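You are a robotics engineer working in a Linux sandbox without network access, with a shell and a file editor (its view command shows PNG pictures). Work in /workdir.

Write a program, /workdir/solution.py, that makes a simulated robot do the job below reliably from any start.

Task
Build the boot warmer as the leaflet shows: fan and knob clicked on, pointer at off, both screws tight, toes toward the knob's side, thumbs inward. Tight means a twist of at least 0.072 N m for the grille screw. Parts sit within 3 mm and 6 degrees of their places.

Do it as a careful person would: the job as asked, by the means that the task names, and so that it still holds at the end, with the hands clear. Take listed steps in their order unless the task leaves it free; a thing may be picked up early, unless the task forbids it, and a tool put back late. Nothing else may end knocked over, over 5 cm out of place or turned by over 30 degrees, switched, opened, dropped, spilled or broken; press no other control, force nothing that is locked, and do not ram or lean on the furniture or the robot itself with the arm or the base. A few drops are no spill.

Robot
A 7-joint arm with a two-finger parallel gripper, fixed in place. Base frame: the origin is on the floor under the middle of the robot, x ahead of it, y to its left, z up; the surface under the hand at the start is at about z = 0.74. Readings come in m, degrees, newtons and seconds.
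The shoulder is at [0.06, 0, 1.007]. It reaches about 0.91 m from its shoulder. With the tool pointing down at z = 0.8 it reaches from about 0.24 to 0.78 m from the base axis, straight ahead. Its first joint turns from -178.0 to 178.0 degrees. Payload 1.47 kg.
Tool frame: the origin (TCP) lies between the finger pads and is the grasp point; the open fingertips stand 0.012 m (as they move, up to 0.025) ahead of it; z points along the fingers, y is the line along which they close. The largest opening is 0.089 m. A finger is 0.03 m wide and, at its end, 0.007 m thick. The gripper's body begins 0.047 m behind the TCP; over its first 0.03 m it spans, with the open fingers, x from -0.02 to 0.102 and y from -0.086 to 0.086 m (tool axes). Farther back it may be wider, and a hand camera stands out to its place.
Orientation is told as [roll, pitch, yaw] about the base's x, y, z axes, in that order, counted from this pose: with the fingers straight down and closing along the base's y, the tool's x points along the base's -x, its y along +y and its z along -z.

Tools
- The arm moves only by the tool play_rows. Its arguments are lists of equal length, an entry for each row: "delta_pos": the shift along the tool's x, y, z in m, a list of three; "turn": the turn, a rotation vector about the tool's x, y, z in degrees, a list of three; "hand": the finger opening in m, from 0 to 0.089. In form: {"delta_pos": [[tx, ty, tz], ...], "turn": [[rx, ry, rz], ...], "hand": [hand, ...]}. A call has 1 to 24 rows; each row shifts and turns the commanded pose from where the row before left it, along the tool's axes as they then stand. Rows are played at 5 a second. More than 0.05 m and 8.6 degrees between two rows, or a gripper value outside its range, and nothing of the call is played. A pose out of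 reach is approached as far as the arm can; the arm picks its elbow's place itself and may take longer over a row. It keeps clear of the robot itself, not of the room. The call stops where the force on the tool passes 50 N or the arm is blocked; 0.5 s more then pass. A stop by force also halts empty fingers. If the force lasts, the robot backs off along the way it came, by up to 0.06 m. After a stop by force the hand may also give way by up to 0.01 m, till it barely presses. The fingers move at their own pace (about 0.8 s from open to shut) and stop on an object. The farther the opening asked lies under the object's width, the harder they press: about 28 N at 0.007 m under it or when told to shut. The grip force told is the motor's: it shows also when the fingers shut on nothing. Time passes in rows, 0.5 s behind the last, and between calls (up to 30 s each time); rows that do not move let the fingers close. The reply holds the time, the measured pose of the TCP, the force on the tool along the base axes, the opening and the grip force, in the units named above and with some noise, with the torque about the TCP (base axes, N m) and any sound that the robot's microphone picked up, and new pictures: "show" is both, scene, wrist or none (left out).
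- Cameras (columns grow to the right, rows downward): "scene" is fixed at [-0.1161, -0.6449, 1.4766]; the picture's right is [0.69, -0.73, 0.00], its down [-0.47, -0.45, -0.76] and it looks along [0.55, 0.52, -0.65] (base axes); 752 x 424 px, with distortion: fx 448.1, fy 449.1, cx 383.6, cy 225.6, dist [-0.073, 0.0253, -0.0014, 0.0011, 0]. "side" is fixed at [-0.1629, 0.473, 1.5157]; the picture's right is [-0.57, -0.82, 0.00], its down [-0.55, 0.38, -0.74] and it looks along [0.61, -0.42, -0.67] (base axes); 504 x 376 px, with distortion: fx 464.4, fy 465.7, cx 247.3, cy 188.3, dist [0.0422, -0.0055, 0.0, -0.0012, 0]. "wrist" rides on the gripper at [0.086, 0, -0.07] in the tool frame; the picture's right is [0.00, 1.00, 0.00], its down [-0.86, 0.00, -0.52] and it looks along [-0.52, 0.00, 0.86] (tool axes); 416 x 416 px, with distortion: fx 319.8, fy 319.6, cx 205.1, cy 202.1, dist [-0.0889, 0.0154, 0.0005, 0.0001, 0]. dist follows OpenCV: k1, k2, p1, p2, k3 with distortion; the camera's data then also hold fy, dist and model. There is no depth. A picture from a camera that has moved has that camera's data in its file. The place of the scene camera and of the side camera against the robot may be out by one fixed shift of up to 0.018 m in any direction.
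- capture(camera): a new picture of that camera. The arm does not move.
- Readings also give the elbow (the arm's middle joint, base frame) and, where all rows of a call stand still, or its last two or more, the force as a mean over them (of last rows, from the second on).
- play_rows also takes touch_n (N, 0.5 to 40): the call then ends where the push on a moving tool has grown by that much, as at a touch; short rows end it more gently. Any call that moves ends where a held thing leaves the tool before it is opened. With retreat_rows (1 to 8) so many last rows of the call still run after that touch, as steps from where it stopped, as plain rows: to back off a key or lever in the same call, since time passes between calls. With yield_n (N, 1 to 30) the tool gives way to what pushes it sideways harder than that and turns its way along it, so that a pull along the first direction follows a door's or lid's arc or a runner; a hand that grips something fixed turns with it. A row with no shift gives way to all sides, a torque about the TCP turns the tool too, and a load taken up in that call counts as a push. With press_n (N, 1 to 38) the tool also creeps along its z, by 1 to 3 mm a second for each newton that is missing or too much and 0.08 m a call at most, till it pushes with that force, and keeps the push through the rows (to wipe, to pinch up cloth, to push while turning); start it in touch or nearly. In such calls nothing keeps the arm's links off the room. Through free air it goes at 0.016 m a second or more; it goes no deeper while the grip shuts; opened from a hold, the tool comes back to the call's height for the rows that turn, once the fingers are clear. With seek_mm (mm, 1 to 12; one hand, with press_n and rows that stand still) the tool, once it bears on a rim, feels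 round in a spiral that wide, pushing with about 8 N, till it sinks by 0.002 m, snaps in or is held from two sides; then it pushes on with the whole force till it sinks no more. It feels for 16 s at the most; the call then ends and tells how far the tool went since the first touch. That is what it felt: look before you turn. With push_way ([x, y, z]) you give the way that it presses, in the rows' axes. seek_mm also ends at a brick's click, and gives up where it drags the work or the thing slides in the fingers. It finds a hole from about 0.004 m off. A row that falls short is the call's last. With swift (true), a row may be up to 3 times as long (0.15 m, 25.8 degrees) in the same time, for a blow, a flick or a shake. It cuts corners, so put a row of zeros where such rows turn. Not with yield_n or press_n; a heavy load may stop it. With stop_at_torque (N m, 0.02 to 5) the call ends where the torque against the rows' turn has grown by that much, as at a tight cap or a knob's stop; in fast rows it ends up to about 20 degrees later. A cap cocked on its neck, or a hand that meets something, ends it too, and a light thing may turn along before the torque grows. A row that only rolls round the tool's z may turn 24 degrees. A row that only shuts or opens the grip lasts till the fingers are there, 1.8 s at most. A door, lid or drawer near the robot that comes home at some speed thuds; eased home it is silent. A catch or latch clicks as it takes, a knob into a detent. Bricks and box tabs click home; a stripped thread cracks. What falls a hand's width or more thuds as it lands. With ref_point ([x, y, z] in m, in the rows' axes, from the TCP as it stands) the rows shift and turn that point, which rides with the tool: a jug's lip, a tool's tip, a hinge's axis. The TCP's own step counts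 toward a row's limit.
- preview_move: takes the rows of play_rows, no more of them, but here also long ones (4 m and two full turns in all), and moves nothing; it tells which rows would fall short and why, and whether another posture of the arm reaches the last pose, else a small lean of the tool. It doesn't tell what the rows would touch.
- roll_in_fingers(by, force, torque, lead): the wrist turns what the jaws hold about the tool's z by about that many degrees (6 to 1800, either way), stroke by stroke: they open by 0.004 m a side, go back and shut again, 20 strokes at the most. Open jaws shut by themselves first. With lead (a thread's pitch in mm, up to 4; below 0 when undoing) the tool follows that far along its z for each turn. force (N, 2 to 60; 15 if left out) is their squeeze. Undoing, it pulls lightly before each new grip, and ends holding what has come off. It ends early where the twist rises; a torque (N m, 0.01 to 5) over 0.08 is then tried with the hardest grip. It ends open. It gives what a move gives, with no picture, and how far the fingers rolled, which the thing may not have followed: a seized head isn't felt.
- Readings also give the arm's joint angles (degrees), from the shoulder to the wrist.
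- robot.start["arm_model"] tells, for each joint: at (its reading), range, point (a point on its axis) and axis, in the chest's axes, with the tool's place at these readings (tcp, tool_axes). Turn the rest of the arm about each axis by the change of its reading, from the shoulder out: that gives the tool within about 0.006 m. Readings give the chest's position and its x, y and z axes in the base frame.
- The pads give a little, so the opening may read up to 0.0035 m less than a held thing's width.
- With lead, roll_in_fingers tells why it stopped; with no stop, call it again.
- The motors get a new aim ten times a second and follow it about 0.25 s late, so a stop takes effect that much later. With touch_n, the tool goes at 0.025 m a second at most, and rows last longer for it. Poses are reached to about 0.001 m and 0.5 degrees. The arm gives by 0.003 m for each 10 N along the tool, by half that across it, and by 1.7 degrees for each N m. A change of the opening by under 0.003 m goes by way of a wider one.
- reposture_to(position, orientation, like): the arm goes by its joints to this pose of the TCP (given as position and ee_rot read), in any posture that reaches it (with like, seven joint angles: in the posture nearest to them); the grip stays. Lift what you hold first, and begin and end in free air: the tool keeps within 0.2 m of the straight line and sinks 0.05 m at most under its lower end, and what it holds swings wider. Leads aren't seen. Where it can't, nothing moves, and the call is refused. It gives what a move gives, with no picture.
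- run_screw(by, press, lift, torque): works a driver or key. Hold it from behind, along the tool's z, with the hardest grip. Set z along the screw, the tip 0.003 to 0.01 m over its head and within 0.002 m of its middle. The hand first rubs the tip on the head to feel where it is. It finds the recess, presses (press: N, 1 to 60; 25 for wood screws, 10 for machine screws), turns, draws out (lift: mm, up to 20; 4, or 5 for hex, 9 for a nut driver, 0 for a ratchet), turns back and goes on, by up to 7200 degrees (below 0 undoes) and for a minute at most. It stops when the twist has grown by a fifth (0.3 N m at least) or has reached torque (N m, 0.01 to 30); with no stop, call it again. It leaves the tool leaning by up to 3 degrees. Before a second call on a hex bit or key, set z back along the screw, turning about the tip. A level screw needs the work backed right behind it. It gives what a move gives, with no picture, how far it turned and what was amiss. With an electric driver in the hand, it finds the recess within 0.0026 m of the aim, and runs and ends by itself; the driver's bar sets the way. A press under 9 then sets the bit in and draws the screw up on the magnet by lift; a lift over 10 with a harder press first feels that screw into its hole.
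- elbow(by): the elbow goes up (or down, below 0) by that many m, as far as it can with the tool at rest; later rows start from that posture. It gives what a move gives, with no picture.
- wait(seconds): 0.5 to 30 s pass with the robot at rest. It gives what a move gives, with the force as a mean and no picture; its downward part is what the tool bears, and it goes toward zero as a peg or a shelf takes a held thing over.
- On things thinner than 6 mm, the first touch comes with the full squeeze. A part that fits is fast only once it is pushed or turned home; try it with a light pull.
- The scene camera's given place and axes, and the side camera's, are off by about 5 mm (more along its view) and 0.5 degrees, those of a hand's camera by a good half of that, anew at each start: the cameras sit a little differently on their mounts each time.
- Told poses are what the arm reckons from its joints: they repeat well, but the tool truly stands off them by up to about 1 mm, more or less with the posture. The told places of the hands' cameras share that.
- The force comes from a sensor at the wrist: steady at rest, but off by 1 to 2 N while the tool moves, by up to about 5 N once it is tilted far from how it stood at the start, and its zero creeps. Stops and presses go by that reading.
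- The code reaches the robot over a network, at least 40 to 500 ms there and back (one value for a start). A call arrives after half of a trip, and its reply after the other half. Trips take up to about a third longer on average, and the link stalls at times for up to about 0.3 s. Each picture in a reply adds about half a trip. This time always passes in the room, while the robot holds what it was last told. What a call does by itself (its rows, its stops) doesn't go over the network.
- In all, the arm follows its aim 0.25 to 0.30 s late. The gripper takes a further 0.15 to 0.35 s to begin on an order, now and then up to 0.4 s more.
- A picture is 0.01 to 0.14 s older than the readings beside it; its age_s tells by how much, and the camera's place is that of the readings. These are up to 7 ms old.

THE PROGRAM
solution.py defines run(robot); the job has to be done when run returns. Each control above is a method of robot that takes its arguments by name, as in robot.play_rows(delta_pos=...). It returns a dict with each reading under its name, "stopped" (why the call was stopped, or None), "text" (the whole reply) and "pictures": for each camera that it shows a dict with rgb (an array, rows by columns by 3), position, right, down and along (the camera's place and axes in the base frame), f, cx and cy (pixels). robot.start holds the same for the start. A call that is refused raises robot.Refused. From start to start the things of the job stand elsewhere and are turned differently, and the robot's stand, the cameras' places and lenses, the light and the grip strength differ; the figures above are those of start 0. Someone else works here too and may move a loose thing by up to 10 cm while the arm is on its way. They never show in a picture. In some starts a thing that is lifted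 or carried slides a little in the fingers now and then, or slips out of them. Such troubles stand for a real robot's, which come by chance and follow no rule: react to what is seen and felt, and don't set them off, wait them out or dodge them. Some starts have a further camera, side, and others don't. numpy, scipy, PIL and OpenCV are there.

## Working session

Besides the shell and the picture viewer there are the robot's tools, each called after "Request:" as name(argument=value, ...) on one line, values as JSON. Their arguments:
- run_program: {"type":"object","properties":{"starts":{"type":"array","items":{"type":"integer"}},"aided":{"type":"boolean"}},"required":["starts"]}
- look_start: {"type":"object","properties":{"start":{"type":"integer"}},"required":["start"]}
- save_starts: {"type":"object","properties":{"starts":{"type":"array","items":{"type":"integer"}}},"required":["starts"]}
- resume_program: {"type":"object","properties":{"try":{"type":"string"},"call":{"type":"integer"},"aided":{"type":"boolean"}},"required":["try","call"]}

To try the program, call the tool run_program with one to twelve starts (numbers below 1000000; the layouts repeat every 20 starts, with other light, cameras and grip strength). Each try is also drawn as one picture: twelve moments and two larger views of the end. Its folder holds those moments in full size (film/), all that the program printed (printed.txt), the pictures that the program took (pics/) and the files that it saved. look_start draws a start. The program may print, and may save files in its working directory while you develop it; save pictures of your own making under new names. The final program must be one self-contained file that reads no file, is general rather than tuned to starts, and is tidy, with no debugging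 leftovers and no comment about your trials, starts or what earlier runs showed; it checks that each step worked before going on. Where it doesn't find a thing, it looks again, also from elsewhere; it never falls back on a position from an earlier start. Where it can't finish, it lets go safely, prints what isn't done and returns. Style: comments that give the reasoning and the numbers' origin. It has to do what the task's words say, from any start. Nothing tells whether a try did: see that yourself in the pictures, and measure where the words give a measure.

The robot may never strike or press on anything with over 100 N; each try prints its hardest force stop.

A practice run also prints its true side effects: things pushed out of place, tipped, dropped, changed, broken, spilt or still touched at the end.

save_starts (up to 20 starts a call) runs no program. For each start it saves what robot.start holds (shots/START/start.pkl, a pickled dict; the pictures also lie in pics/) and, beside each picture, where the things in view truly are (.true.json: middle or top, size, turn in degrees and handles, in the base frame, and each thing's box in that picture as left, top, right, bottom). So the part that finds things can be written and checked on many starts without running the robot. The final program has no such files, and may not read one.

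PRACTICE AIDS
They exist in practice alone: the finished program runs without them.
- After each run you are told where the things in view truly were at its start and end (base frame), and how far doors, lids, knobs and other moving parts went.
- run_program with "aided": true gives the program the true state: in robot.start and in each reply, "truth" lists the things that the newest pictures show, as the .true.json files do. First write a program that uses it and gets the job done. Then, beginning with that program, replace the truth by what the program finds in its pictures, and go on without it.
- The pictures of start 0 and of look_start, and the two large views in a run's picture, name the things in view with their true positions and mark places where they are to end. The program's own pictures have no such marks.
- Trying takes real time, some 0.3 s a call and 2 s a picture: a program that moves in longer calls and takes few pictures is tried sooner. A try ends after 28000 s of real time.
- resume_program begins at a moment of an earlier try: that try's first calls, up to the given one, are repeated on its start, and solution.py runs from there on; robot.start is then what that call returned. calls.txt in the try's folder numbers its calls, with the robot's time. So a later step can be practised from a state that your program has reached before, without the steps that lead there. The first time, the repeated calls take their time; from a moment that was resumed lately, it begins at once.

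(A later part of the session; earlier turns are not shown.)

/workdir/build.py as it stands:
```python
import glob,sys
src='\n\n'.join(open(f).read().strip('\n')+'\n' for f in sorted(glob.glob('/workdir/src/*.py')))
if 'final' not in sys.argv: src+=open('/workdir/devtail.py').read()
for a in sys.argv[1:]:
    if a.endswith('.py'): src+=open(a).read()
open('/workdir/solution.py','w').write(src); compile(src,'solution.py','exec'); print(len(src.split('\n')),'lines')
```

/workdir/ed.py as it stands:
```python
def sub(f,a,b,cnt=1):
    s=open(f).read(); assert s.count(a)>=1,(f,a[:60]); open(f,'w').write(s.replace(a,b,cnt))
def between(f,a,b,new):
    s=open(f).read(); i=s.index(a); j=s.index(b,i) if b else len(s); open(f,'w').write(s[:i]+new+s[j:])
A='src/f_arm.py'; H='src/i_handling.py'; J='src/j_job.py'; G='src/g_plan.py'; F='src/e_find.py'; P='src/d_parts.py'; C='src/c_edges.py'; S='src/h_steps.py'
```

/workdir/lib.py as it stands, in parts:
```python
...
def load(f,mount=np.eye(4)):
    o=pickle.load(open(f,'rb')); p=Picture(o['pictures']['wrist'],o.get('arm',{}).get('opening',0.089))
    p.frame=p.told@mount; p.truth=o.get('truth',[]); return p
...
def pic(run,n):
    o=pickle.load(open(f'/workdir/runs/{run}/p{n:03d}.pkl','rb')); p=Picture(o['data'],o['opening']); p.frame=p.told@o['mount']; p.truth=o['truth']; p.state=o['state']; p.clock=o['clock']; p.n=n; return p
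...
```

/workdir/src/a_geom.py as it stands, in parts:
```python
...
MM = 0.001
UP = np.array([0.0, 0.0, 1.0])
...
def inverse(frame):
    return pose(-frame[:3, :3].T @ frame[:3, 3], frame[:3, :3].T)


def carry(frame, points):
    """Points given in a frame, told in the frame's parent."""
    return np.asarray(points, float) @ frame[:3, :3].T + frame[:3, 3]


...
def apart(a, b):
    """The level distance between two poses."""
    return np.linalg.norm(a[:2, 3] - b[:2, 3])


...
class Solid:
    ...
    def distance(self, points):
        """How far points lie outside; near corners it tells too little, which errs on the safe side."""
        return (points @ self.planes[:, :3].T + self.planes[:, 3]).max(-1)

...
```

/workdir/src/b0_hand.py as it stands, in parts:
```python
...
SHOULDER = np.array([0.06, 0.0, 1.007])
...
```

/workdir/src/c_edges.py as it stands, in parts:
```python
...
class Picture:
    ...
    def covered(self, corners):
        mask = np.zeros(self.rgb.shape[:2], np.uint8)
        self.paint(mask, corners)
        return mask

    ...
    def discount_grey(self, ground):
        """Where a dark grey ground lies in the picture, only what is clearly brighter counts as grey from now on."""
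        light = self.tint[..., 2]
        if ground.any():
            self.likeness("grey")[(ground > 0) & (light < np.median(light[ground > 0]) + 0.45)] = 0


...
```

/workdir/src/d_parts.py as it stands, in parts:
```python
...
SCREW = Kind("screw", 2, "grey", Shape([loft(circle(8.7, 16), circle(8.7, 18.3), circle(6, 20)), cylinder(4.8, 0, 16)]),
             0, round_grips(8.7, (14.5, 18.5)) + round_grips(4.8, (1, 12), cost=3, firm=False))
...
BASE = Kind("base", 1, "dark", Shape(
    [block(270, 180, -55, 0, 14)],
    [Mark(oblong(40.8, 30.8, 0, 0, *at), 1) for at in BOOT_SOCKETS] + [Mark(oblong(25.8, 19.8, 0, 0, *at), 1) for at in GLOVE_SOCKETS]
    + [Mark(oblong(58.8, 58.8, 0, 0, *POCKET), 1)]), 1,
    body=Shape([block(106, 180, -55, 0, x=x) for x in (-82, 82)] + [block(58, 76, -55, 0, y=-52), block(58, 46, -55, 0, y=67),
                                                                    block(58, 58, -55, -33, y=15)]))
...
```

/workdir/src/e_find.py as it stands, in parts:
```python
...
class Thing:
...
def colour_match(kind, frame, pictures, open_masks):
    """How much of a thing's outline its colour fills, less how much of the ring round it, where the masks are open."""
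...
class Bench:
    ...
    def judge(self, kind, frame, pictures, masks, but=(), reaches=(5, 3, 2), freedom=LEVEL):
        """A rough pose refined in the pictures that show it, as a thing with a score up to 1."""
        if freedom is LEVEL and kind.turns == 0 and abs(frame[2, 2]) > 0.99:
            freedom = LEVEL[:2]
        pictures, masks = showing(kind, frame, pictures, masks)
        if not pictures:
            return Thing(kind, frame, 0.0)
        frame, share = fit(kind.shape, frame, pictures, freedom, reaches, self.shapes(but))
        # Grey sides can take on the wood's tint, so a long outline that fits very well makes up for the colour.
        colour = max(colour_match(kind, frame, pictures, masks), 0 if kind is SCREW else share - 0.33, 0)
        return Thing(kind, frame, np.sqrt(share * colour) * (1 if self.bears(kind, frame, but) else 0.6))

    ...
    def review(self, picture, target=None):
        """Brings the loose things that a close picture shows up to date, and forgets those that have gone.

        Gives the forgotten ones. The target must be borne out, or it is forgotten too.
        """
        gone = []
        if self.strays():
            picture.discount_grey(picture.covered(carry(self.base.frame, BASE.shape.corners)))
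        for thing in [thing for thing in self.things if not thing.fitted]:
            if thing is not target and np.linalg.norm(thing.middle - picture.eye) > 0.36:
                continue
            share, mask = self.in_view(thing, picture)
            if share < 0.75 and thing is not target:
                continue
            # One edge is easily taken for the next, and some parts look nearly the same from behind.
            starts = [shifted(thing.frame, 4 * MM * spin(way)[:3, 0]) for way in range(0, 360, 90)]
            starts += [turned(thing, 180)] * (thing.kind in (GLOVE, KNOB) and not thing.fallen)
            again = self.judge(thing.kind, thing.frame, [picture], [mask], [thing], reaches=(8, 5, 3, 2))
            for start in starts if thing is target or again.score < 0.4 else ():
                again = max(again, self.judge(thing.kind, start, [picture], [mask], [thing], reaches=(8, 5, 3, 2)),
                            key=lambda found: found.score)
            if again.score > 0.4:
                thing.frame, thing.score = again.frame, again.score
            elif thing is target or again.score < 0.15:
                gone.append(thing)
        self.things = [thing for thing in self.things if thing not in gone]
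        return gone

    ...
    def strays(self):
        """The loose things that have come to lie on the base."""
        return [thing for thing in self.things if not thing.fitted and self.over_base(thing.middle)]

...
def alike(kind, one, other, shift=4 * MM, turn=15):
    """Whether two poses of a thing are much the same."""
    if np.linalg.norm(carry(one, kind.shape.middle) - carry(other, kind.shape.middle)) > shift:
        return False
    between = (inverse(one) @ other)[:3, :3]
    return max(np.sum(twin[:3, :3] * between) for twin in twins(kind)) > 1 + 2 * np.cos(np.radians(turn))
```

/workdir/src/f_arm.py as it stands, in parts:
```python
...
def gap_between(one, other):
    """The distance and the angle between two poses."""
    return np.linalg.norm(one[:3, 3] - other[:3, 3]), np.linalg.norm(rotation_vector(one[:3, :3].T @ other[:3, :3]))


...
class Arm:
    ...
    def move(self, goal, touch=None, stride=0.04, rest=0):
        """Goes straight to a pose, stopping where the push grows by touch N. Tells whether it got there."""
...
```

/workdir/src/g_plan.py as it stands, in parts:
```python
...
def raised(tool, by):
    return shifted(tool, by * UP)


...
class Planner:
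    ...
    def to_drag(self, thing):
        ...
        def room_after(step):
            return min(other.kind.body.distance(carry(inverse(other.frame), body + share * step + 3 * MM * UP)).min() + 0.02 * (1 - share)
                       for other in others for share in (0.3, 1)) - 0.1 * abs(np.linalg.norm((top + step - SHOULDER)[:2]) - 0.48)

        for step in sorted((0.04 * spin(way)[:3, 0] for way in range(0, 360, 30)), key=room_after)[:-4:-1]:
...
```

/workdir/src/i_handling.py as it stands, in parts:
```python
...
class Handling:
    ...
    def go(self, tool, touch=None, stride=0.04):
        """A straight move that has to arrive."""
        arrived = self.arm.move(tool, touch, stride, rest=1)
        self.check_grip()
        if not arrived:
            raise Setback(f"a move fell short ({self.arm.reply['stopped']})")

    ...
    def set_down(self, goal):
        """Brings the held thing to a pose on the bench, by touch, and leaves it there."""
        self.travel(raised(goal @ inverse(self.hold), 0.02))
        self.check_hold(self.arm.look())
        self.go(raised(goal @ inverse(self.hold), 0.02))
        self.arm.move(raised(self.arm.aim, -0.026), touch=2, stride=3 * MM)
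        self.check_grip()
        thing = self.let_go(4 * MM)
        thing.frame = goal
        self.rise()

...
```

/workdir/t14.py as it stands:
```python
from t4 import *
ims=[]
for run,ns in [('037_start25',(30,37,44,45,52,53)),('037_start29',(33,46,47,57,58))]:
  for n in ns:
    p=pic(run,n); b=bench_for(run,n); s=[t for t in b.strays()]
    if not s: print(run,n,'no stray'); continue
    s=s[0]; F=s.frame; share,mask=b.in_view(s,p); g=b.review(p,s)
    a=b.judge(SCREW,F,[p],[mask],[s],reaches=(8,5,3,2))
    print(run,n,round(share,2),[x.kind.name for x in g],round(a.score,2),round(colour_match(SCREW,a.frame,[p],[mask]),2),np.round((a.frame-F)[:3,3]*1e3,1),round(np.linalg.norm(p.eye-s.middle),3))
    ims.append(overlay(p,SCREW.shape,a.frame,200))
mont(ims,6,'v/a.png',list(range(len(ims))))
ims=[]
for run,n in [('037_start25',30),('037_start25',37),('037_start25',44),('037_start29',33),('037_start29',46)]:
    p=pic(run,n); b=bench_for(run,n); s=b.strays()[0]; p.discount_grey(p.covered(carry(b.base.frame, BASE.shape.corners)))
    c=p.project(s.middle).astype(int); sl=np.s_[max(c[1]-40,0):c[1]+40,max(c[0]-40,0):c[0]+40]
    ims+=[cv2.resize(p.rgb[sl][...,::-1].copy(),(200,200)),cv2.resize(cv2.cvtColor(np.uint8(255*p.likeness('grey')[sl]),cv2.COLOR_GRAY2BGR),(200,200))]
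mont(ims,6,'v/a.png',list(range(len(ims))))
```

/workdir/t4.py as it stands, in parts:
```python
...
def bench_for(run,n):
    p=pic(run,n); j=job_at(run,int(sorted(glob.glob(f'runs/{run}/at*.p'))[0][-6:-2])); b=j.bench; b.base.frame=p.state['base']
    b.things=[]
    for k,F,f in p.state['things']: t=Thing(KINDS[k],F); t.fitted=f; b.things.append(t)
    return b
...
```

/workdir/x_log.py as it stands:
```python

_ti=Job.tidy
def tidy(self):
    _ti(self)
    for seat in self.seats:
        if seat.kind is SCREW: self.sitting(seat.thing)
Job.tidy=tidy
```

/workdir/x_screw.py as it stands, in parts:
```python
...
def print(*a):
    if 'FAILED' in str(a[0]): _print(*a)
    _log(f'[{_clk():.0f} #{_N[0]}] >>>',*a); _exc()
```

View /workdir/v/a.png

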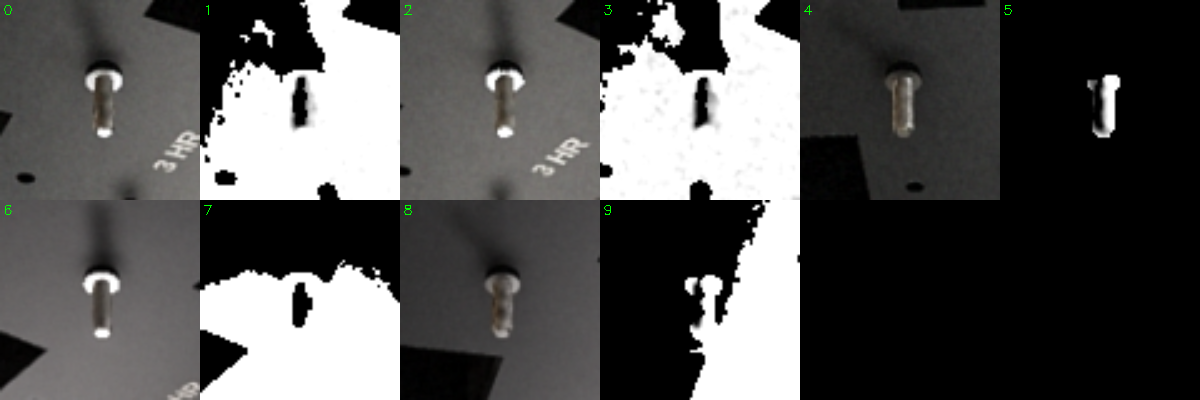

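```bash
cd /workdir; python3 - <<'E'
from ed import *
sub(F,"""        # Grey sides can take on the wood's tint, so a long outline that fits very well makes up for the colour.
        colour = max(colour_match(kind, frame, pictures, masks), 0 if kind is SCREW else share - 0.33, 0)
""","""        # Grey sides can take on the wood's tint, and the base's top has a sheen, so an outline that fits very well
        # makes up for the colour. A screw's short outline does so only where the screw is known to be.
        expected = kind is not SCREW or any(other.kind is SCREW and alike(kind, other.frame, frame) for other in but) and len(pictures) == 1
        colour = max(colour_match(kind, frame, pictures, masks), (share - 0.33) * expected, 0)
""")
E
python3 t14.py; cat > t15.py <<'E'
from t4 import *
# review of lying screws on the bench and deck
for run in ('037_start25','037_start26','037_start29'):
  for f in sorted(glob.glob(f'runs/{run}/ex*.p')):
    e=pickle.load(open(f,'rb')); t=Thing(SCREW,e['after'])
    if not (80<t.lean<86) or not e['ns']: continue
    out=[]
    for n in e['ns']:
      p=pic(run,n); b=bench_for(run,n); b.things=[x for x in b.things if np.linalg.norm(x.middle-t.middle)>.03]; s=Thing(SCREW,t.frame); b.things.append(s)
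      g=b.review(p,s); out.append('GONE' if s in g else f'{s.score:.2f}/{apart(s.frame,t.frame)*1e3:.1f}/{gap_between(s.frame,t.frame)[1]:.0f}')
    print(run,e['ns'][0],np.round(t.middle*1e3),out)
E
python3 t15.py
```

```text
037_start25 30 1.0 [] 0.55 -0.21 [ 0.2 -0.7  0. ] 0.199
037_start25 37 1.0 [] 0.58 -0.18 [ 0.1 -1.   0. ] 0.2
037_start25 44 1.0 [] 0.63 0.39 [-0.1 -0.9  0. ] 0.199
037_start25 45 1.0 [] 0.75 0.36 [-0.3 -0.3  0. ] 0.2
037_start25 52 1.0 [] 0.72 0.66 [0.1 0.4 0. ] 0.199
037_start25 53 1.0 [] 0.71 0.65 [0.2 0.2 0. ] 0.2
037_start29 33 1.0 [] 0.62 -0.16 [ 0.6 -0.9  0. ] 0.209
037_start29 46 1.0 [] 0.7 0.35 [ 0.3 -0.8  0. ] 0.209
037_start29 47 1.0 [] 0.73 0.26 [ 0.5 -0.9  0. ] 0.209
037_start29 57 1.0 [] 0.71 0.49 [ 0.  -0.7  0. ] 0.209
037_start29 58 1.0 [] 0.68 0.55 [-0.  -0.7  0. ] 0.209
037_start25 24 [ 468. -155.  799.] ['0.43/0.1/0', 'GONE', '0.44/1.6/5']
037_start25 56 [ 341. -391.  744.] ['GONE', '0.51/0.1/1', '0.62/1.5/4']
037_start25 59 [ 340. -390.  744.] ['GONE', 'GONE', '0.54/0.5/2']
037_start25 62 [ 337. -384.  744.] ['0.43/0.4/2', '0.46/0.1/1', '0.61/1.3/5']
037_start25 65 [ 333. -378.  744.] ['0.40/0.2/1', '0.49/0.2/1', '0.49/0.9/8']
037_start25 68 [ 323. -373.  744.] ['0.45/0.6/3', '0.52/0.6/2', '0.55/0.8/1']
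037_start25 71 [ 313. -372.  744.] ['0.50/0.1/1', 'GONE', '0.53/1.1/0']
037_start25 74 [ 313. -372.  744.] ['0.52/0.2/0', '0.46/1.0/3', '0.42/0.2/8']
037_start25 77 [ 305. -373.  744.] ['0.45/0.6/2', '0.52/0.2/1', '0.52/0.2/5']
037_start25 80 [ 294. -374.  744.] ['0.61/0.4/1', '0.42/2.7/0', '0.50/0.6/2']
037_start25 83 [ 283. -375.  744.] ['0.55/0.2/1', '0.44/1.8/4', '0.50/1.5/2']
037_start25 86 [ 275. -375.  744.] ['0.55/0.2/1', '0.45/1.5/3', '0.52/1.3/1']
037_start25 131 [ 492. -266.  744.] ['0.52/1.0/3', '0.62/1.4/5', '0.47/1.2/4']
037_start25 134 [ 492. -266.  744.] ['0.52/0.2/0', '0.82/5.4/8', '0.44/1.7/7']
037_start25 137 [ 492. -266.  744.] ['0.43/0.2/2', '0.79/2.8/1', '0.43/2.2/10']
037_start25 140 [ 492. -267.  744.] ['0.41/0.1/0', '0.74/2.7/4', '0.47/1.6/0']
037_start25 143 [ 492. -266.  744.] ['0.42/0.3/2', '0.70/2.8/2', '0.48/2.9/8']
037_start25 146 [ 491. -266.  744.] ['0.47/0.1/1', '0.63/0.5/0', '0.45/0.9/8']
037_start25 149 [ 491. -266.  744.] ['0.51/0.1/1', '0.63/0.6/3', '0.47/1.1/10']
037_start25 152 [ 492. -266.  744.] ['0.45/0.4/1', '0.64/2.6/6', '0.43/1.6/7']
037_start25 155 [ 491. -266.  744.] ['0.47/0.2/0', '0.69/2.4/2', '0.50/0.7/2']
037_start25 158 [ 491. -266.  744.] ['GONE', '0.58/0.4/2', '0.53/1.6/6']
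037_start25 161 [ 491. -266.  744.] ['0.44/0.1/1', '0.74/2.5/2', '0.52/0.3/0']
037_start25 164 [ 490. -266.  744.] ['0.41/0.1/0', '0.61/2.8/5', '0.43/2.1/2']
037_start25 167 [ 490. -266.  744.] ['0.46/0.2/0', '0.62/2.3/4', '0.52/1.7/7']
037_start25 170 [ 490. -266.  744.] ['0.56/1.1/3', '0.63/0.5/1', '0.43/2.2/13']
037_start25 173 [ 490. -266.  744.] ['GONE', '0.82/1.4/6', '0.49/2.5/9']
037_start25 176 [ 490. -266.  744.] ['0.44/0.4/1', '0.59/2.6/0', '0.47/2.9/10']
037_start25 179 [ 490. -266.  744.] ['0.49/0.3/1', '0.58/3.0/1', '0.48/2.0/3']
037_start25 182 [ 490. -266.  744.] ['0.56/0.4/2', '0.60/0.2/2', '0.52/2.0/3']
037_start25 185 [ 489. -266.  744.] ['0.49/0.3/0', '0.70/0.2/1', '0.54/1.9/3']
037_start25 188 [ 490. -266.  744.] ['0.54/0.1/0', '0.74/0.7/3', '0.43/2.5/9']
037_start25 191 [ 489. -266.  744.] ['0.42/0.2/0', '0.52/0.4/2', '0.43/1.6/10']
037_start25 194 [ 489. -266.  744.] ['0.43/1.1/3', '0.60/0.6/1', '0.43/0.9/8']
037_start25 197 [ 489. -267.  744.] ['0.53/1.1/3', '0.59/0.6/1', '0.43/2.7/9']
037_start25 200 [ 488. -266.  744.] ['0.51/0.7/1', '0.75/3.7/12', '0.44/2.4/1']
037_start25 203 [ 489. -266.  744.] ['0.55/0.9/2', '0.55/0.2/0', '0.46/2.3/8']
037_start25 206 [ 488. -266.  744.] ['0.51/2.1/4', '0.56/2.6/2', '0.49/1.8/0']
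037_start25 209 [ 488. -266.  744.] ['0.42/1.2/3', '0.65/0.4/3', '0.50/1.0/4']
037_start25 212 [ 488. -266.  744.] ['0.53/0.9/3', '0.64/0.1/1', '0.47/1.7/7']
037_start25 215 [ 488. -266.  744.] ['0.47/0.2/1', '0.73/4.5/14', '0.46/0.1/0']
037_start25 218 [ 488. -266.  744.] ['0.53/0.4/1', '0.68/0.1/0', '0.51/2.3/10']
037_start25 221 [ 488. -266.  744.] ['0.47/0.4/2', '0.67/2.9/4', '0.46/1.5/6']
037_start25 224 [ 488. -266.  744.] ['GONE', '0.54/1.2/3', '0.57/0.5/1']
037_start25 227 [ 487. -266.  744.] ['0.42/0.2/1', '0.68/0.5/0', '0.45/1.4/2']
037_start25 230 [ 487. -266.  744.] ['0.52/0.7/2', '0.69/2.8/3', '0.52/1.4/2']
037_start25 233 [ 487. -266.  744.] ['0.47/0.2/1', '0.68/0.5/0', '0.43/2.9/9']
037_start26 30 [ 507. -193.  799.] ['0.52/0.6/1', '0.48/0.2/4', '0.50/1.3/10']
037_start26 33 [ 511. -186.  799.] ['GONE', '0.52/0.7/3', '0.51/0.6/1']
037_start26 36 [ 516. -184.  799.] ['GONE', 'GONE', 'GONE']
037_start26 139 [ 473. -306.  744.] ['0.43/0.2/0', '0.51/0.1/2', '0.59/0.4/3']
037_start26 149 [ 347. -382.  744.] ['GONE', '0.42/0.4/0', '0.59/1.4/1']
037_start26 152 [ 347. -384.  744.] ['GONE', 'GONE', '0.59/1.6/4']
037_start26 155 [ 346. -386.  744.] ['GONE', '0.40/0.7/3', '0.57/1.3/3']
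037_start26 158 [ 346. -386.  744.] ['GONE', '0.41/0.7/4', '0.55/1.0/3']
037_start26 161 [ 346. -386.  744.] ['GONE', 'GONE', '0.58/1.2/3']
037_start26 164 [ 346. -386.  744.] ['GONE', '0.43/0.2/2', '0.59/1.4/4']
037_start26 167 [ 346. -387.  744.] ['GONE', 'GONE', '0.53/0.8/2']
037_start26 170 [ 345. -387.  744.] ['GONE', '0.43/0.8/5', '0.53/1.2/5']
037_start26 173 [ 345. -386.  744.] ['GONE', '0.42/0.3/1', '0.60/1.0/3']
037_start26 176 [ 346. -386.  744.] ['GONE', '0.41/0.5/1', '0.58/1.5/3']
037_start26 179 [ 345. -386.  744.] ['GONE', 'GONE', '0.61/1.3/4']
037_start26 182 [ 345. -386.  744.] ['GONE', '0.45/0.0/0', '0.59/1.5/1']
037_start26 185 [ 345. -386.  744.] ['GONE', '0.43/0.2/0', '0.59/1.4/4']
037_start26 188 [ 345. -387.  744.] ['GONE', '0.43/0.9/3', '0.57/0.9/4']
037_start26 191 [ 345. -386.  744.] ['GONE', '0.41/0.3/2', '0.58/1.1/3']
037_start26 194 [ 341. -389.  744.] ['0.41/0.2/0', '0.49/0.1/1', '0.57/1.2/4']
037_start26 197 [ 338. -391.  744.] ['0.43/0.3/1', '0.45/0.3/1', '0.62/1.2/3']
037_start26 200 [ 334. -397.  744.] ['0.56/0.3/0', '0.46/0.3/1', '0.46/1.9/1']
037_start26 203 [ 327. -402.  744.] ['0.49/1.0/1', '0.50/0.5/1', '0.51/1.2/2']
037_start26 206 [ 327. -402.  744.] ['0.51/0.3/1', '0.55/0.6/1', '0.52/1.6/0']
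037_start26 209 [ 316. -409.  744.] ['0.51/0.7/1', '0.45/3.2/1', '0.53/1.6/4']
037_start26 212 [ 305. -414.  744.] ['0.51/0.9/1', 'GONE', '0.63/0.1/1']
037_start26 215 [ 293. -419.  744.] ['0.47/0.8/1', 'GONE', '0.54/2.9/0']
037_start26 218 [ 283. -425.  744.] ['0.44/0.2/2', '0.55/0.1/1', '0.63/0.2/1']
037_start26 221 [ 283. -425.  744.] ['GONE', 'GONE', 'GONE']
037_start26 247 [774.  93. 744.] ['GONE', 'GONE', 'GONE']
037_start29 24 [ 492. -113.  799.] ['0.44/0.5/4', '0.48/1.0/3', '0.47/0.3/1']
037_start29 27 [ 492. -124.  799.] ['0.45/0.3/1', '0.49/1.2/4', '0.50/0.8/3']
037_start29 72 [ 341. -391.  744.] ['GONE', '0.43/0.4/0', '0.55/1.8/8']
037_start29 75 [ 341. -393.  744.] ['GONE', '0.40/2.1/10', '0.61/0.5/1']
037_start29 78 [ 340. -396.  744.] ['GONE', '0.42/0.4/0', '0.54/1.3/3']
037_start29 81 [ 340. -396.  744.] ['GONE', 'GONE', 'GONE']
037_start29 87 [ 376. -455.  744.] ['0.46/0.2/1', '0.50/0.1/1', '0.48/0.5/1']
037_start29 90 [ 376. -455.  744.] ['0.47/0.4/1', '0.51/0.3/2', '0.46/2.0/2']
037_start29 93 [ 376. -455.  744.] ['0.50/0.2/1', '0.49/0.8/3', '0.43/0.6/9']
037_start29 96 [ 376. -455.  744.] ['0.49/0.1/1', '0.50/0.7/3', '0.46/1.5/3']
037_start29 99 [ 375. -455.  744.] ['0.43/1.8/2', '0.46/1.4/3', '0.47/1.5/4']
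037_start29 102 [ 375. -455.  744.] ['0.46/1.2/1', '0.44/1.9/2', '0.48/2.1/5']
037_start29 105 [ 376. -455.  744.] ['0.42/0.4/2', '0.49/0.2/0', '0.48/1.3/1']
037_start29 108 [ 375. -455.  744.] ['0.51/0.2/0', '0.49/0.1/1', '0.49/0.8/1']
037_start29 111 [ 376. -454.  744.] ['0.49/1.0/2', '0.44/4.2/5', '0.47/1.1/3']
037_start29 114 [ 375. -455.  744.] ['0.47/1.4/1', '0.46/0.2/1', '0.49/0.7/4']
037_start29 117 [ 375. -455.  744.] ['0.53/0.4/1', '0.48/0.5/1', '0.48/0.7/4']
037_start29 126 [ 531. -232.  744.] ['0.42/0.5/1', '0.46/4.0/12', '0.55/0.5/6']
037_start29 129 [ 526. -237.  744.] ['0.51/0.3/1', '0.51/1.1/3', '0.53/1.2/2']
037_start29 132 [ 522. -244.  744.] ['0.60/0.2/1', '0.51/1.2/3', '0.58/0.9/2']
037_start29 142 [ 339. -373.  744.] ['GONE', '0.52/1.1/4', '0.61/0.1/0']
037_start29 145 [ 339. -372.  744.] ['GONE', '0.51/0.2/1', '0.57/1.3/5']
037_start29 148 [ 339. -372.  744.] ['0.45/0.6/0', '0.52/0.1/1', '0.62/1.6/6']
037_start29 151 [ 339. -373.  744.] ['GONE', '0.56/1.5/4', '0.61/0.1/1']
037_start29 154 [ 339. -373.  744.] ['0.41/2.0/8', '0.49/0.2/1', '0.59/0.9/4']
037_start29 157 [ 339. -373.  744.] ['GONE', '0.49/0.5/2', '0.58/0.8/3']
037_start29 160 [ 338. -372.  744.] ['GONE', '0.43/1.3/2', '0.57/1.7/6']
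037_start29 163 [ 338. -373.  744.] ['GONE', '0.47/1.2/5', '0.62/1.4/5']
037_start29 166 [ 338. -373.  744.] ['GONE', '0.46/0.3/0', '0.59/1.4/5']
037_start29 169 [ 337. -373.  744.] ['0.46/3.1/0', '0.45/0.2/1', '0.57/1.1/3']
037_start29 172 [ 338. -374.  744.] ['0.46/2.6/14', '0.47/0.9/1', '0.62/0.3/3']
037_start29 175 [ 337. -374.  744.] ['0.42/1.5/4', '0.49/0.1/1', '0.55/1.5/6']
037_start29 178 [ 337. -374.  744.] ['GONE', '0.48/0.9/3', '0.60/0.4/2']
037_start29 181 [ 337. -374.  744.] ['0.41/1.2/6', '0.42/0.4/0', '0.59/0.5/3']
037_start29 184 [ 337. -374.  744.] ['0.44/2.5/9', '0.42/0.5/1', '0.60/1.3/3']
037_start29 187 [ 325. -383.  744.] ['0.49/2.4/12', 'GONE', '0.58/0.1/3']
037_start29 190 [ 312. -390.  744.] ['GONE', '0.51/0.2/3', '0.51/1.5/2']
037_start29 193 [ 312. -390.  744.] ['0.48/1.1/12', '0.53/0.2/0', '0.58/1.3/0']
037_start29 196 [ 308. -388.  744.] ['0.51/1.5/8', '0.51/0.4/3', '0.52/1.4/1']
037_start29 199 [ 304. -386.  744.] ['0.45/3.1/10', '0.50/0.1/2', '0.51/0.8/3']
037_start29 202 [ 296. -384.  744.] ['0.48/1.2/5', '0.47/4.7/9', '0.48/0.2/4']
037_start29 205 [ 291. -385.  744.] ['0.60/1.1/3', '0.48/1.5/3', '0.51/3.4/2']
037_start29 208 [ 278. -386.  744.] ['0.46/0.7/5', 'GONE', '0.47/0.3/6']
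037_start29 211 [ 275. -386.  744.] ['GONE', 'GONE', 'GONE']
037_start29 244 [511. 669. 744.] ['GONE', 'GONE', 'GONE']
037_start29 247 [ 769. -296.  744.] ['GONE', 'GONE', 'GONE']
```

```bash
cd /workdir; python3 - <<'E'
from ed import *
between(F,"        # Grey sides can take on the wood's tint, and","        return Thing(kind, frame, np.sqrt(share","""        # Grey sides can take on the wood's tint, so a long outline that fits very well makes up for the colour.
        colour = max(colour_match(kind, frame, pictures, masks), 0 if kind is SCREW else share - 0.33, 0)
""")
sub(F,"""        if self.strays():
            picture.discount_grey(picture.covered(carry(self.base.frame, BASE.shape.corners)))
        for thing in [thing for thing in self.things if not thing.fitted]:
""","""        # A fallen screw is left as it was found from three sides; in one picture its reflections and its shadow mislead.
        for thing in [thing for thing in self.things if not thing.fitted and not (thing.kind is SCREW and thing.fallen)]:
""")
sub(G,"""            return min(other.kind.body.distance(carry(inverse(other.frame), body + share * step + 3 * MM * UP)).min() + 0.02 * (1 - share)
                       for other in others for share in (0.3, 1)) - 0.1 * abs(np.linalg.norm((top + step - SHOULDER)[:2]) - 0.48)
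""","""            rooms = [other.kind.body.distance(carry(inverse(other.frame), body + share * step + 3 * MM * UP)).min() + 0.02 * (1 - share)
                     for other in others for share in (0.3, 1)]
            return min(*rooms, -self.bench.top.distance(top + step) - 0.02) - 0.1 * abs(np.linalg.norm((top + step - SHOULDER)[:2]) - 0.48)
""")
sub(H,"""        self.go(raised(goal @ inverse(self.hold), 0.02))
        self.arm.move(raised(self.arm.aim, -0.026), touch=2, stride=3 * MM)
""","""        self.go(raised(goal @ inverse(self.hold), 0.02))
        self.arm.move(raised(self.arm.aim, -0.026), touch=2, stride=(1 if self.held.kind is SCREW else 3) * MM)
""")
E
sed -n 1,159p src/f_arm.py | sed -n 60,159p; python3 build.py x_log.py
```

```text
                reached, points, axes = self.forward(joints)
                turn = cv2.Rodrigues(tool[:3, :3] @ reached[:3, :3].T)[0].ravel()
                miss = np.r_[tool[:3, 3] - reached[:3, 3], 0.3 * turn]
                if np.linalg.norm(miss) < 1e-4:
                    joints[6] = wrap(joints[6])
                    # The elbow is straight at 23 degrees.
                    if joints[3] > 40 and np.all(np.abs(joints - self.limits.mean(1)) < np.ptp(self.limits, axis=1) / 2 - 12):
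                        return joints
                    break
                slopes = np.vstack([np.cross(axes, reached[:3, 3] - points).T, 0.3 * axes.T])[:, free]
                step = slopes.T @ np.linalg.solve(slopes @ slopes.T + 1e-4 * np.eye(6), miss)
                joints[free] += np.degrees(step) * min(1, 0.4 / np.abs(step).max())
        return None

    def links(self, joints):
        """Points along the forearm and the wrist, which are about 0.11 m thick."""
        tool, points, _ = self.forward(joints)
        flange = carry(tool, [0, 0, -0.247])
        return np.vstack([np.linspace(points[3], points[5], 9), np.linspace(points[5], flange, 3)])


def strain(joints):
    """How awkward a posture is: a wrist rolled far, an elbow nearly straight or swung out, a wrist nearly in line."""
    return (ramp(abs(joints[6]), 110, 165) + 2 * ramp(joints[3], 60, 40) + ramp(abs(joints[2]), 0, 20)
            + ramp(abs(joints[5]), 25, 5) + ramp(abs(joints[4]), 60, 110))


class Arm:
    """The robot's controls. aim is the commanded pose, which the rows count from, and tool is the measured one."""

    def __init__(self, robot):
        self.robot, self.chain = robot, Chain(robot.start)
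        self.mount = np.eye(4)  # the hand camera's true pose against its told one
        self.note(robot.start)
        self.aim, self.hand = self.tool, min(self.opening, WIDE_OPEN)
        self.heard = ""

    def note(self, reply):
        self.reply, self.swinging = reply, False
        self.tool = pose(reply["position"], Rotation.from_euler("xyz", reply["ee_rot"], degrees=True).as_matrix() @ DOWN)
        self.opening, self.joints = reply["opening"], np.array(reply["joint angles"])

    def look(self):
        """A picture from the hand. Its place is the steadiest reading of the tool's, so the next move counts from that."""
        if self.swinging:
            self.move(self.aim)
        picture = Picture(self.robot.capture(camera="wrist")["pictures"]["wrist"], self.opening)
        picture.frame, self.aim = picture.told @ self.mount, picture.tool
        return picture

    def play(self, rows, touch=None, press=None):
        self.note(self.robot.play_rows(delta_pos=[row[:3, 3].tolist() for row in rows],
                                       turn=[rotation_vector(row[:3, :3]).tolist() for row in rows],
                                       hand=[float(self.hand)] * len(rows),
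                                       **({"touch_n": touch} if touch else {"press_n": press} if press else {})))
        self.heard += "".join(line for line in self.reply["text"].split("\n") if line.startswith("heard"))

    def is_at(self, goal):
        length, angle = gap_between(self.tool, goal)
        return length < 6 * MM and angle < 3

    def move(self, goal, touch=None, stride=0.04, rest=0):
        """Goes straight to a pose, stopping where the push grows by touch N. Tells whether it got there."""
        start = self.aim
        length, angle = gap_between(start, goal)
        count = int(max(1, np.ceil(length / stride), np.ceil(angle / 8)))
        poses = [blend(start, goal, min(row / count, 1)) for row in range(count + rest + 1)]
        steps = [inverse(before) @ after for before, after in zip(poses, poses[1:])]
        for first in range(0, len(steps), 24):
            self.play(steps[first:first + 24], touch)
            if self.reply["stopped"]:
                self.aim = self.tool
                if "on the row's line" in self.reply["text"] and length > MM:
                    share = (self.tool[:3, 3] - start[:3, 3]) @ (goal[:3, 3] - start[:3, 3]) / length ** 2
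                    self.aim = blend(start, goal, share)
                return False
        if not self.is_at(goal):  # the arm may only be late
            self.play([np.eye(4)] * 4)
        self.aim = goal if self.is_at(goal) else self.tool
        return self.is_at(goal)

    def settle(self):
        """Takes the pose where the tool stands as its aim, so that it presses no more."""
        self.move(self.tool)

    def grip(self, opening):
        self.hand = float(np.clip(opening, 0, WIDE_OPEN))
        self.move(self.aim, rest=2)

    def swing(self, goal, joints):
        """Goes by the joints to a pose in free air. Tells whether it got there."""
        angles = Rotation.from_matrix(goal[:3, :3] @ DOWN).as_euler("xyz", degrees=True)
        try:
            self.note(self.robot.reposture_to(position=goal[:3, 3].tolist(), orientation=angles.tolist(), like=joints.tolist()))
        except self.robot.Refused:
            return False
        self.swinging = True  # such a move ends before the arm has quite come to rest
        arrived = not self.reply["stopped"] and gap_between(self.tool, goal)[0] < 6 * MM
        self.aim = goal if arrived else self.tool
        return arrived
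2531 lines
```

Request:
run_program(starts=[40,42,43,44])

```text
start 40: the program ran to its end; ended at 2475 s after 1046 calls; force stops 0; side effects: none; picture: runs/038_start40/film.png
truly, at the start (base frame, m): filter pad middle [0.338, -0.38, 0.748], turned 76.0 degrees; fan grille middle [0.382, -0.262, 0.752], turned -107.0 degrees; scent pod middle [0.359, 0.294, 0.758], turned 134.0 degrees; boot tube middle [0.306, 0.187, 0.795], turned 103.0 degrees; drip collar middle [0.575, 0.331, 0.746], turned -77.0 degrees; boot nozzle middle [0.563, 0.184, 0.77], turned -45.0 degrees; glove tube middle [0.353, 0.351, 0.772], turned 153.0 degrees; glove nozzle middle [0.511, -0.255, 0.775], turned 150.0 degrees; scent pod middle [0.397, 0.423, 0.758], turned 121.0 degrees; boot tube middle [0.382, 0.086, 0.795], turned -9.0 degrees; drip collar middle [0.419, 0.2, 0.746], turned 31.0 degrees; boot nozzle middle [0.678, 0.398, 0.77], turned -114.0 degrees; glove tube middle [0.6, 0.26, 0.772], turned -13.0 degrees; glove nozzle middle [0.723, -0.33, 0.775], turned -73.0 degrees; fan wheel middle [0.435, -0.505, 0.752], turned 93.0 degrees; timer knob middle [0.344, -0.515, 0.75], turned 10.0 degrees
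truly, at the end (base frame, m): filter pad middle [0.529, -0.051, 0.795], turned 0.0 degrees; fan grille middle [0.528, -0.052, 0.807], turned -90.0 degrees; scent pod middle [0.564, 0.041, 0.782], turned 89.0 degrees; boot tube middle [0.565, 0.041, 0.831], turned 90.0 degrees; drip collar middle [0.565, 0.041, 0.801], turned 90.0 degrees; boot nozzle middle [0.549, 0.041, 0.897], turned -90.0 degrees; glove tube middle [0.473, -0.143, 0.805], turned -90.0 degrees; glove nozzle middle [0.474, 0.036, 0.857], turned -91.0 degrees; scent pod middle [0.564, -0.143, 0.782], turned 90.0 degrees; boot tube middle [0.564, -0.143, 0.831], turned 90.0 degrees; drip collar middle [0.564, -0.143, 0.801], turned -91.0 degrees; boot nozzle middle [0.548, -0.143, 0.897], turned -90.0 degrees; glove tube middle [0.474, 0.042, 0.805], turned -91.0 degrees; glove nozzle middle [0.472, -0.138, 0.857], turned 90.0 degrees; fan wheel middle [0.528, -0.051, 0.772], turned 60.0 degrees; grille screw middle [0.484, -0.05, 0.793], turned -83.0 degrees
373 setback: a screw did not come tight (the bit has found no recess)
429 setback: a screw did not come tight (the bit has found no recess)
484 setback: a screw did not come tight (the bit has found no recess)
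705 setback: a screw did not come tight (the bit has found no recess)
818 setback: a screw did not come tight (the bit has found no recess)
906 setback: a screw did not come tight (it turns freely and follows no thread)
964 setback: a screw did not come tight (the bit has found no recess)
1053 setback: a screw did not come tight (it turns freely and follows no thread)
1106 setback: a screw did not come tight (the bit has found no recess)
1167 setback: a screw did not come tight (the bit has found no recess)
1228 setback: a screw did not come tight (the bit has left its recess)
1382 setback: a screw did not come tight (the bit has found no recess)
1434 setback: a screw did not come tight (the bit has left its recess)
1491 setback: a screw did not come tight (the bit has left its recess)
1571 setback: a screw did not come tight (it turns freely and follows no thread)
1712 setback: a screw did not come tight (it turns freely and follows no thread)
1826 setback: a screw did not come tight (it turns freely and follows no thread)

start 42: the program ran to its end; ended at 1233 s after 510 calls; force stops 0; side effects: none; picture: runs/038_start42/film.png
truly, at the start (base frame, m): filter pad middle [0.715, -0.072, 0.748], turned 75.0 degrees; fan grille middle [0.563, 0.199, 0.752], turned -50.0 degrees; scent pod middle [0.049, 0.446, 0.758], turned -93.0 degrees; boot tube middle [0.278, 0.648, 0.795], turned -152.0 degrees; drip collar middle [0.227, 0.57, 0.746], turned 144.0 degrees; boot nozzle middle [0.029, 0.545, 0.77], turned -101.0 degrees; glove tube middle [0.007, 0.642, 0.772], turned 151.0 degrees; glove nozzle middle [0.717, 0.214, 0.775], turned 155.0 degrees; scent pod middle [0.335, 0.539, 0.758], turned 151.0 degrees; boot tube middle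 [0.361, 0.602, 0.795], turned 67.0 degrees; drip collar middle [0.087, 0.647, 0.746], turned 152.0 degrees; boot nozzle middle [0.123, 0.492, 0.77], turned 110.0 degrees; glove tube middle [0.28, 0.73, 0.772], turned 65.0 degrees; glove nozzle middle [0.637, 0.28, 0.775], turned 175.0 degrees; fan wheel middle [0.402, 0.112, 0.752], turned -57.0 degrees; grille screw middle [0.535, 0.065, 0.75], turned -71.0 degrees
truly, at the end (base frame, m): filter pad middle [0.445, 0.374, 0.795], turned 45.0 degrees; fan grille middle [0.445, 0.374, 0.807], turned -45.0 degrees; scent pod middle [0.049, 0.446, 0.758], turned -93.0 degrees; boot tube middle [0.278, 0.648, 0.795], turned -152.0 degrees; drip collar middle [0.227, 0.57, 0.746], turned 144.0 degrees; boot nozzle middle [0.029, 0.545, 0.77], turned -101.0 degrees; glove tube middle [0.007, 0.642, 0.772], turned 151.0 degrees; glove nozzle middle [0.717, 0.214, 0.775], turned 155.0 degrees; scent pod middle [0.335, 0.539, 0.758], turned 151.0 degrees; boot tube middle [0.361, 0.602, 0.795], turned 67.0 degrees; drip collar middle [0.087, 0.647, 0.746], turned 152.0 degrees; boot nozzle middle [0.123, 0.492, 0.77], turned 110.0 degrees; glove tube middle [0.28, 0.73, 0.772], turned 65.0 degrees; glove nozzle middle [0.637, 0.28, 0.775], turned 175.0 degrees; fan wheel middle [0.445, 0.374, 0.772], turned -115.0 degrees; grille screw middle [0.414, 0.343, 0.793], turned 167.0 degrees
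ool got)
1124 setback: a move fell short (stopped in row 2: the force on the tool changed by as much as was asked; the commanded pose now lies on the row's line, as far along as the tool got)
1131 setback: a move fell short (stopped in row 2: the force on the tool changed by as much as was asked; the commanded pose now lies on the row's line, as far along as the tool got)
1138 setback: a move fell short (stopped in row 2: the force on the tool changed by as much as was asked; the commanded pose now lies on the row's line, as far along as the tool got)
1146 setback: a move fell short (stopped in row 2: the force on the tool changed by as much as was asked; the commanded pose now lies on the row's line, as far along as the tool got)
1153 setback: a move fell short (stopped in row 2: the force on the tool changed by as much as was asked; the commanded pose now lies on the row's line, as far along as the tool got)
1160 setback: a move fell short (stopped in row 2: the force on the tool changed by as much as was asked; the commanded pose now lies on the row's line, as far along as the tool got)
1167 setback: a move fell short (stopped in row 2: the force on the tool changed by as much as was asked; the commanded pose now lies on the row's line, as far along as the tool got)
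1175 setback: a move fell short (stopped in row 2: the force on the tool changed by as much as was asked; the commanded pose now lies on the row's line, as far along as the tool got)
1182 setback: a move fell short (stopped in row 2: the force on the tool changed by as much as was asked; the commanded pose now lies on the row's line, as far along as the tool got)
1189 setback: a move fell short (stopped in row 2: the force on the tool changed by as much as was asked; the commanded pose now lies on the row's line, as far along as the tool got)
1196 setback: a move fell short (stopped in row 2: the force on the tool changed by as much as was asked; the commanded pose now lies on the row's line, as far along as the tool got)
1204 setback: a move fell short (stopped in row 2: the force on the tool changed by as much as was asked; the commanded pose now lies on the row's line, as far along as the tool got)
1204 stopped: too many setbacks
1232 not done: fit a knob, fit a scent pod, fit a scent pod, fit a boot tube, fit a boot tube, fit a drip collar, fit a drip collar, fit a boot nozzle, fit a boot nozzle, fit a glove tube, fit a glove tube, fit a glove nozzle, fit a glove nozzle, tighten a screw

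start 43: the program ran to its end; ended at 2561 s after 1197 calls; force stops 0; side effects: none; picture: runs/038_start43/film.png
truly, at the start (base frame, m): filter pad middle [0.548, -0.13, 0.748], turned -169.0 degrees; fan grille middle [0.689, -0.313, 0.752], turned -85.0 degrees; scent pod middle [0.373, 0.272, 0.758], turned 170.0 degrees; boot tube middle [0.726, 0.295, 0.795], turned -167.0 degrees; drip collar middle [0.405, 0.507, 0.746], turned 64.0 degrees; boot nozzle middle [0.466, 0.307, 0.77], turned 170.0 degrees; glove tube middle [0.395, 0.356, 0.772], turned -158.0 degrees; glove nozzle middle [0.351, -0.086, 0.775], turned 159.0 degrees; scent pod middle [0.305, 0.361, 0.758], turned -77.0 degrees; boot tube middle [0.508, 0.466, 0.795], turned -139.0 degrees; drip collar middle [0.633, 0.484, 0.746], turned -13.0 degrees; boot nozzle middle [0.586, 0.354, 0.77], turned 99.0 degrees; glove tube middle [0.659, 0.258, 0.772], turned 120.0 degrees; glove nozzle middle [0.401, -0.327, 0.775], turned -32.0 degrees; fan wheel middle [0.638, -0.117, 0.752], turned -71.0 degrees; timer knob middle [0.377, -0.208, 0.75], turned 120.0 degrees
truly, at the end (base frame, m): filter pad middle [0.529, 0.1, 0.795], turned 90.0 degrees; fan grille middle [0.529, 0.101, 0.807], turned -90.0 degrees; scent pod middle [0.566, 0.192, 0.782], turned 91.0 degrees; boot tube middle [0.564, 0.008, 0.831], turned 90.0 degrees; drip collar middle [0.564, 0.192, 0.801], turned 90.0 degrees; boot nozzle middle [0.548, 0.008, 0.897], turned -90.0 degrees; glove tube middle [0.474, 0.008, 0.805], turned 90.0 degrees; glove nozzle middle [0.474, 0.187, 0.857], turned -91.0 degrees; scent pod middle [0.565, 0.008, 0.782], turned -90.0 degrees; boot tube middle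 [0.565, 0.192, 0.831], turned 90.0 degrees; drip collar middle [0.564, 0.008, 0.801], turned -91.0 degrees; boot nozzle middle [0.549, 0.192, 0.897], turned -90.0 degrees; glove tube middle [0.474, 0.192, 0.805], turned -90.0 degrees; glove nozzle middle [0.474, 0.014, 0.857], turned 90.0 degrees; fan wheel middle [0.529, 0.1, 0.772], turned -120.0 degrees; grille screw middle [0.573, 0.1, 0.793], turned 167.0 degrees
193 setback: the grille slipped out of the fingers
438 setback: the screwdriver slipped out of the fingers
504 setback: the screwdriver slipped out of the fingers
571 setback: the screwdriver slipped out of the fingers
796 setback: a screw did not come tight (the bit has found no recess)
900 setback: a screw did not come tight (it turns freely and follows no thread)
1004 setback: a screw did not come tight (the bit has found no recess)
1106 setback: a screw did not come tight (the bit has found no recess)
1209 setback: a screw did not come tight (the bit has found no recess)
1263 setback: a screw did not come tight (the bit has left its recess)
1594 setback: the fingers did not close on the scent pod as they should
2045 setback: the glove tube slipped out of the fingers
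2161 setback: the glove tube slipped out of the fingers
2375 setback: the glove nozzle slipped out of the fingers

start 44: the program ran to its end; ended at 1530 s after 810 calls; force stops 0; side effects: none; picture: runs/038_start44/film.png
truly, at the start (base frame, m): filter pad middle [0.456, -0.461, 0.748], turned 126.0 degrees; fan grille middle [0.688, -0.421, 0.752], turned -66.0 degrees; scent pod middle [0.377, 0.137, 0.758], turned -104.0 degrees; boot tube middle [0.664, 0.105, 0.795], turned 44.0 degrees; drip collar middle [0.543, 0.203, 0.746], turned -78.0 degrees; boot nozzle middle [0.377, 0.394, 0.77], turned 84.0 degrees; glove tube middle [0.615, 0.46, 0.772], turned -46.0 degrees; glove nozzle middle [0.63, -0.317, 0.775], turned -75.0 degrees; scent pod middle [0.332, 0.206, 0.758], turned 132.0 degrees; boot tube middle [0.465, 0.28, 0.795], turned 79.0 degrees; drip collar middle [0.724, 0.373, 0.746], turned -156.0 degrees; boot nozzle middle [0.467, 0.376, 0.77], turned -177.0 degrees; glove tube middle [0.562, 0.403, 0.772], turned -39.0 degrees; glove nozzle middle [0.626, -0.228, 0.775], turned -100.0 degrees; fan wheel middle [0.34, -0.316, 0.752], turned 142.0 degrees; timer knob middle [0.292, -0.501, 0.75], turned 100.0 degrees
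truly, at the end (base frame, m): filter pad middle [0.529, -0.001, 0.795], turned 0.0 degrees; fan grille middle [0.53, 0.0, 0.807], turned 90.0 degrees; scent pod middle [0.565, 0.092, 0.782], turned -90.0 degrees; boot tube middle [0.564, 0.091, 0.831], turned -90.0 degrees; drip collar middle [0.564, 0.091, 0.801], turned 90.0 degrees; boot nozzle middle [0.548, -0.094, 0.897], turned -90.0 degrees; glove tube middle [0.473, -0.093, 0.805], turned -90.0 degrees; glove nozzle middle [0.474, 0.085, 0.857], turned -90.0 degrees; scent pod middle [0.565, -0.093, 0.782], turned 90.0 degrees; boot tube middle [0.564, -0.093, 0.831], turned 90.0 degrees; drip collar middle [0.565, -0.093, 0.801], turned 90.0 degrees; boot nozzle middle [0.548, 0.091, 0.897], turned -90.0 degrees; glove tube middle [0.474, 0.091, 0.805], turned 90.0 degrees; glove nozzle middle [0.473, -0.088, 0.857], turned 90.0 degrees; fan wheel middle [0.529, -0.001, 0.772], turned 120.0 degrees; grille screw middle [0.573, -0.001, 0.793], turned 132.0 degrees
133 setback: the filter pad slipped out of the fingers
682 setback: a screw did not come tight (the bit has found no recess)
1297 setback: the glove tube slipped out of the fingers
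```

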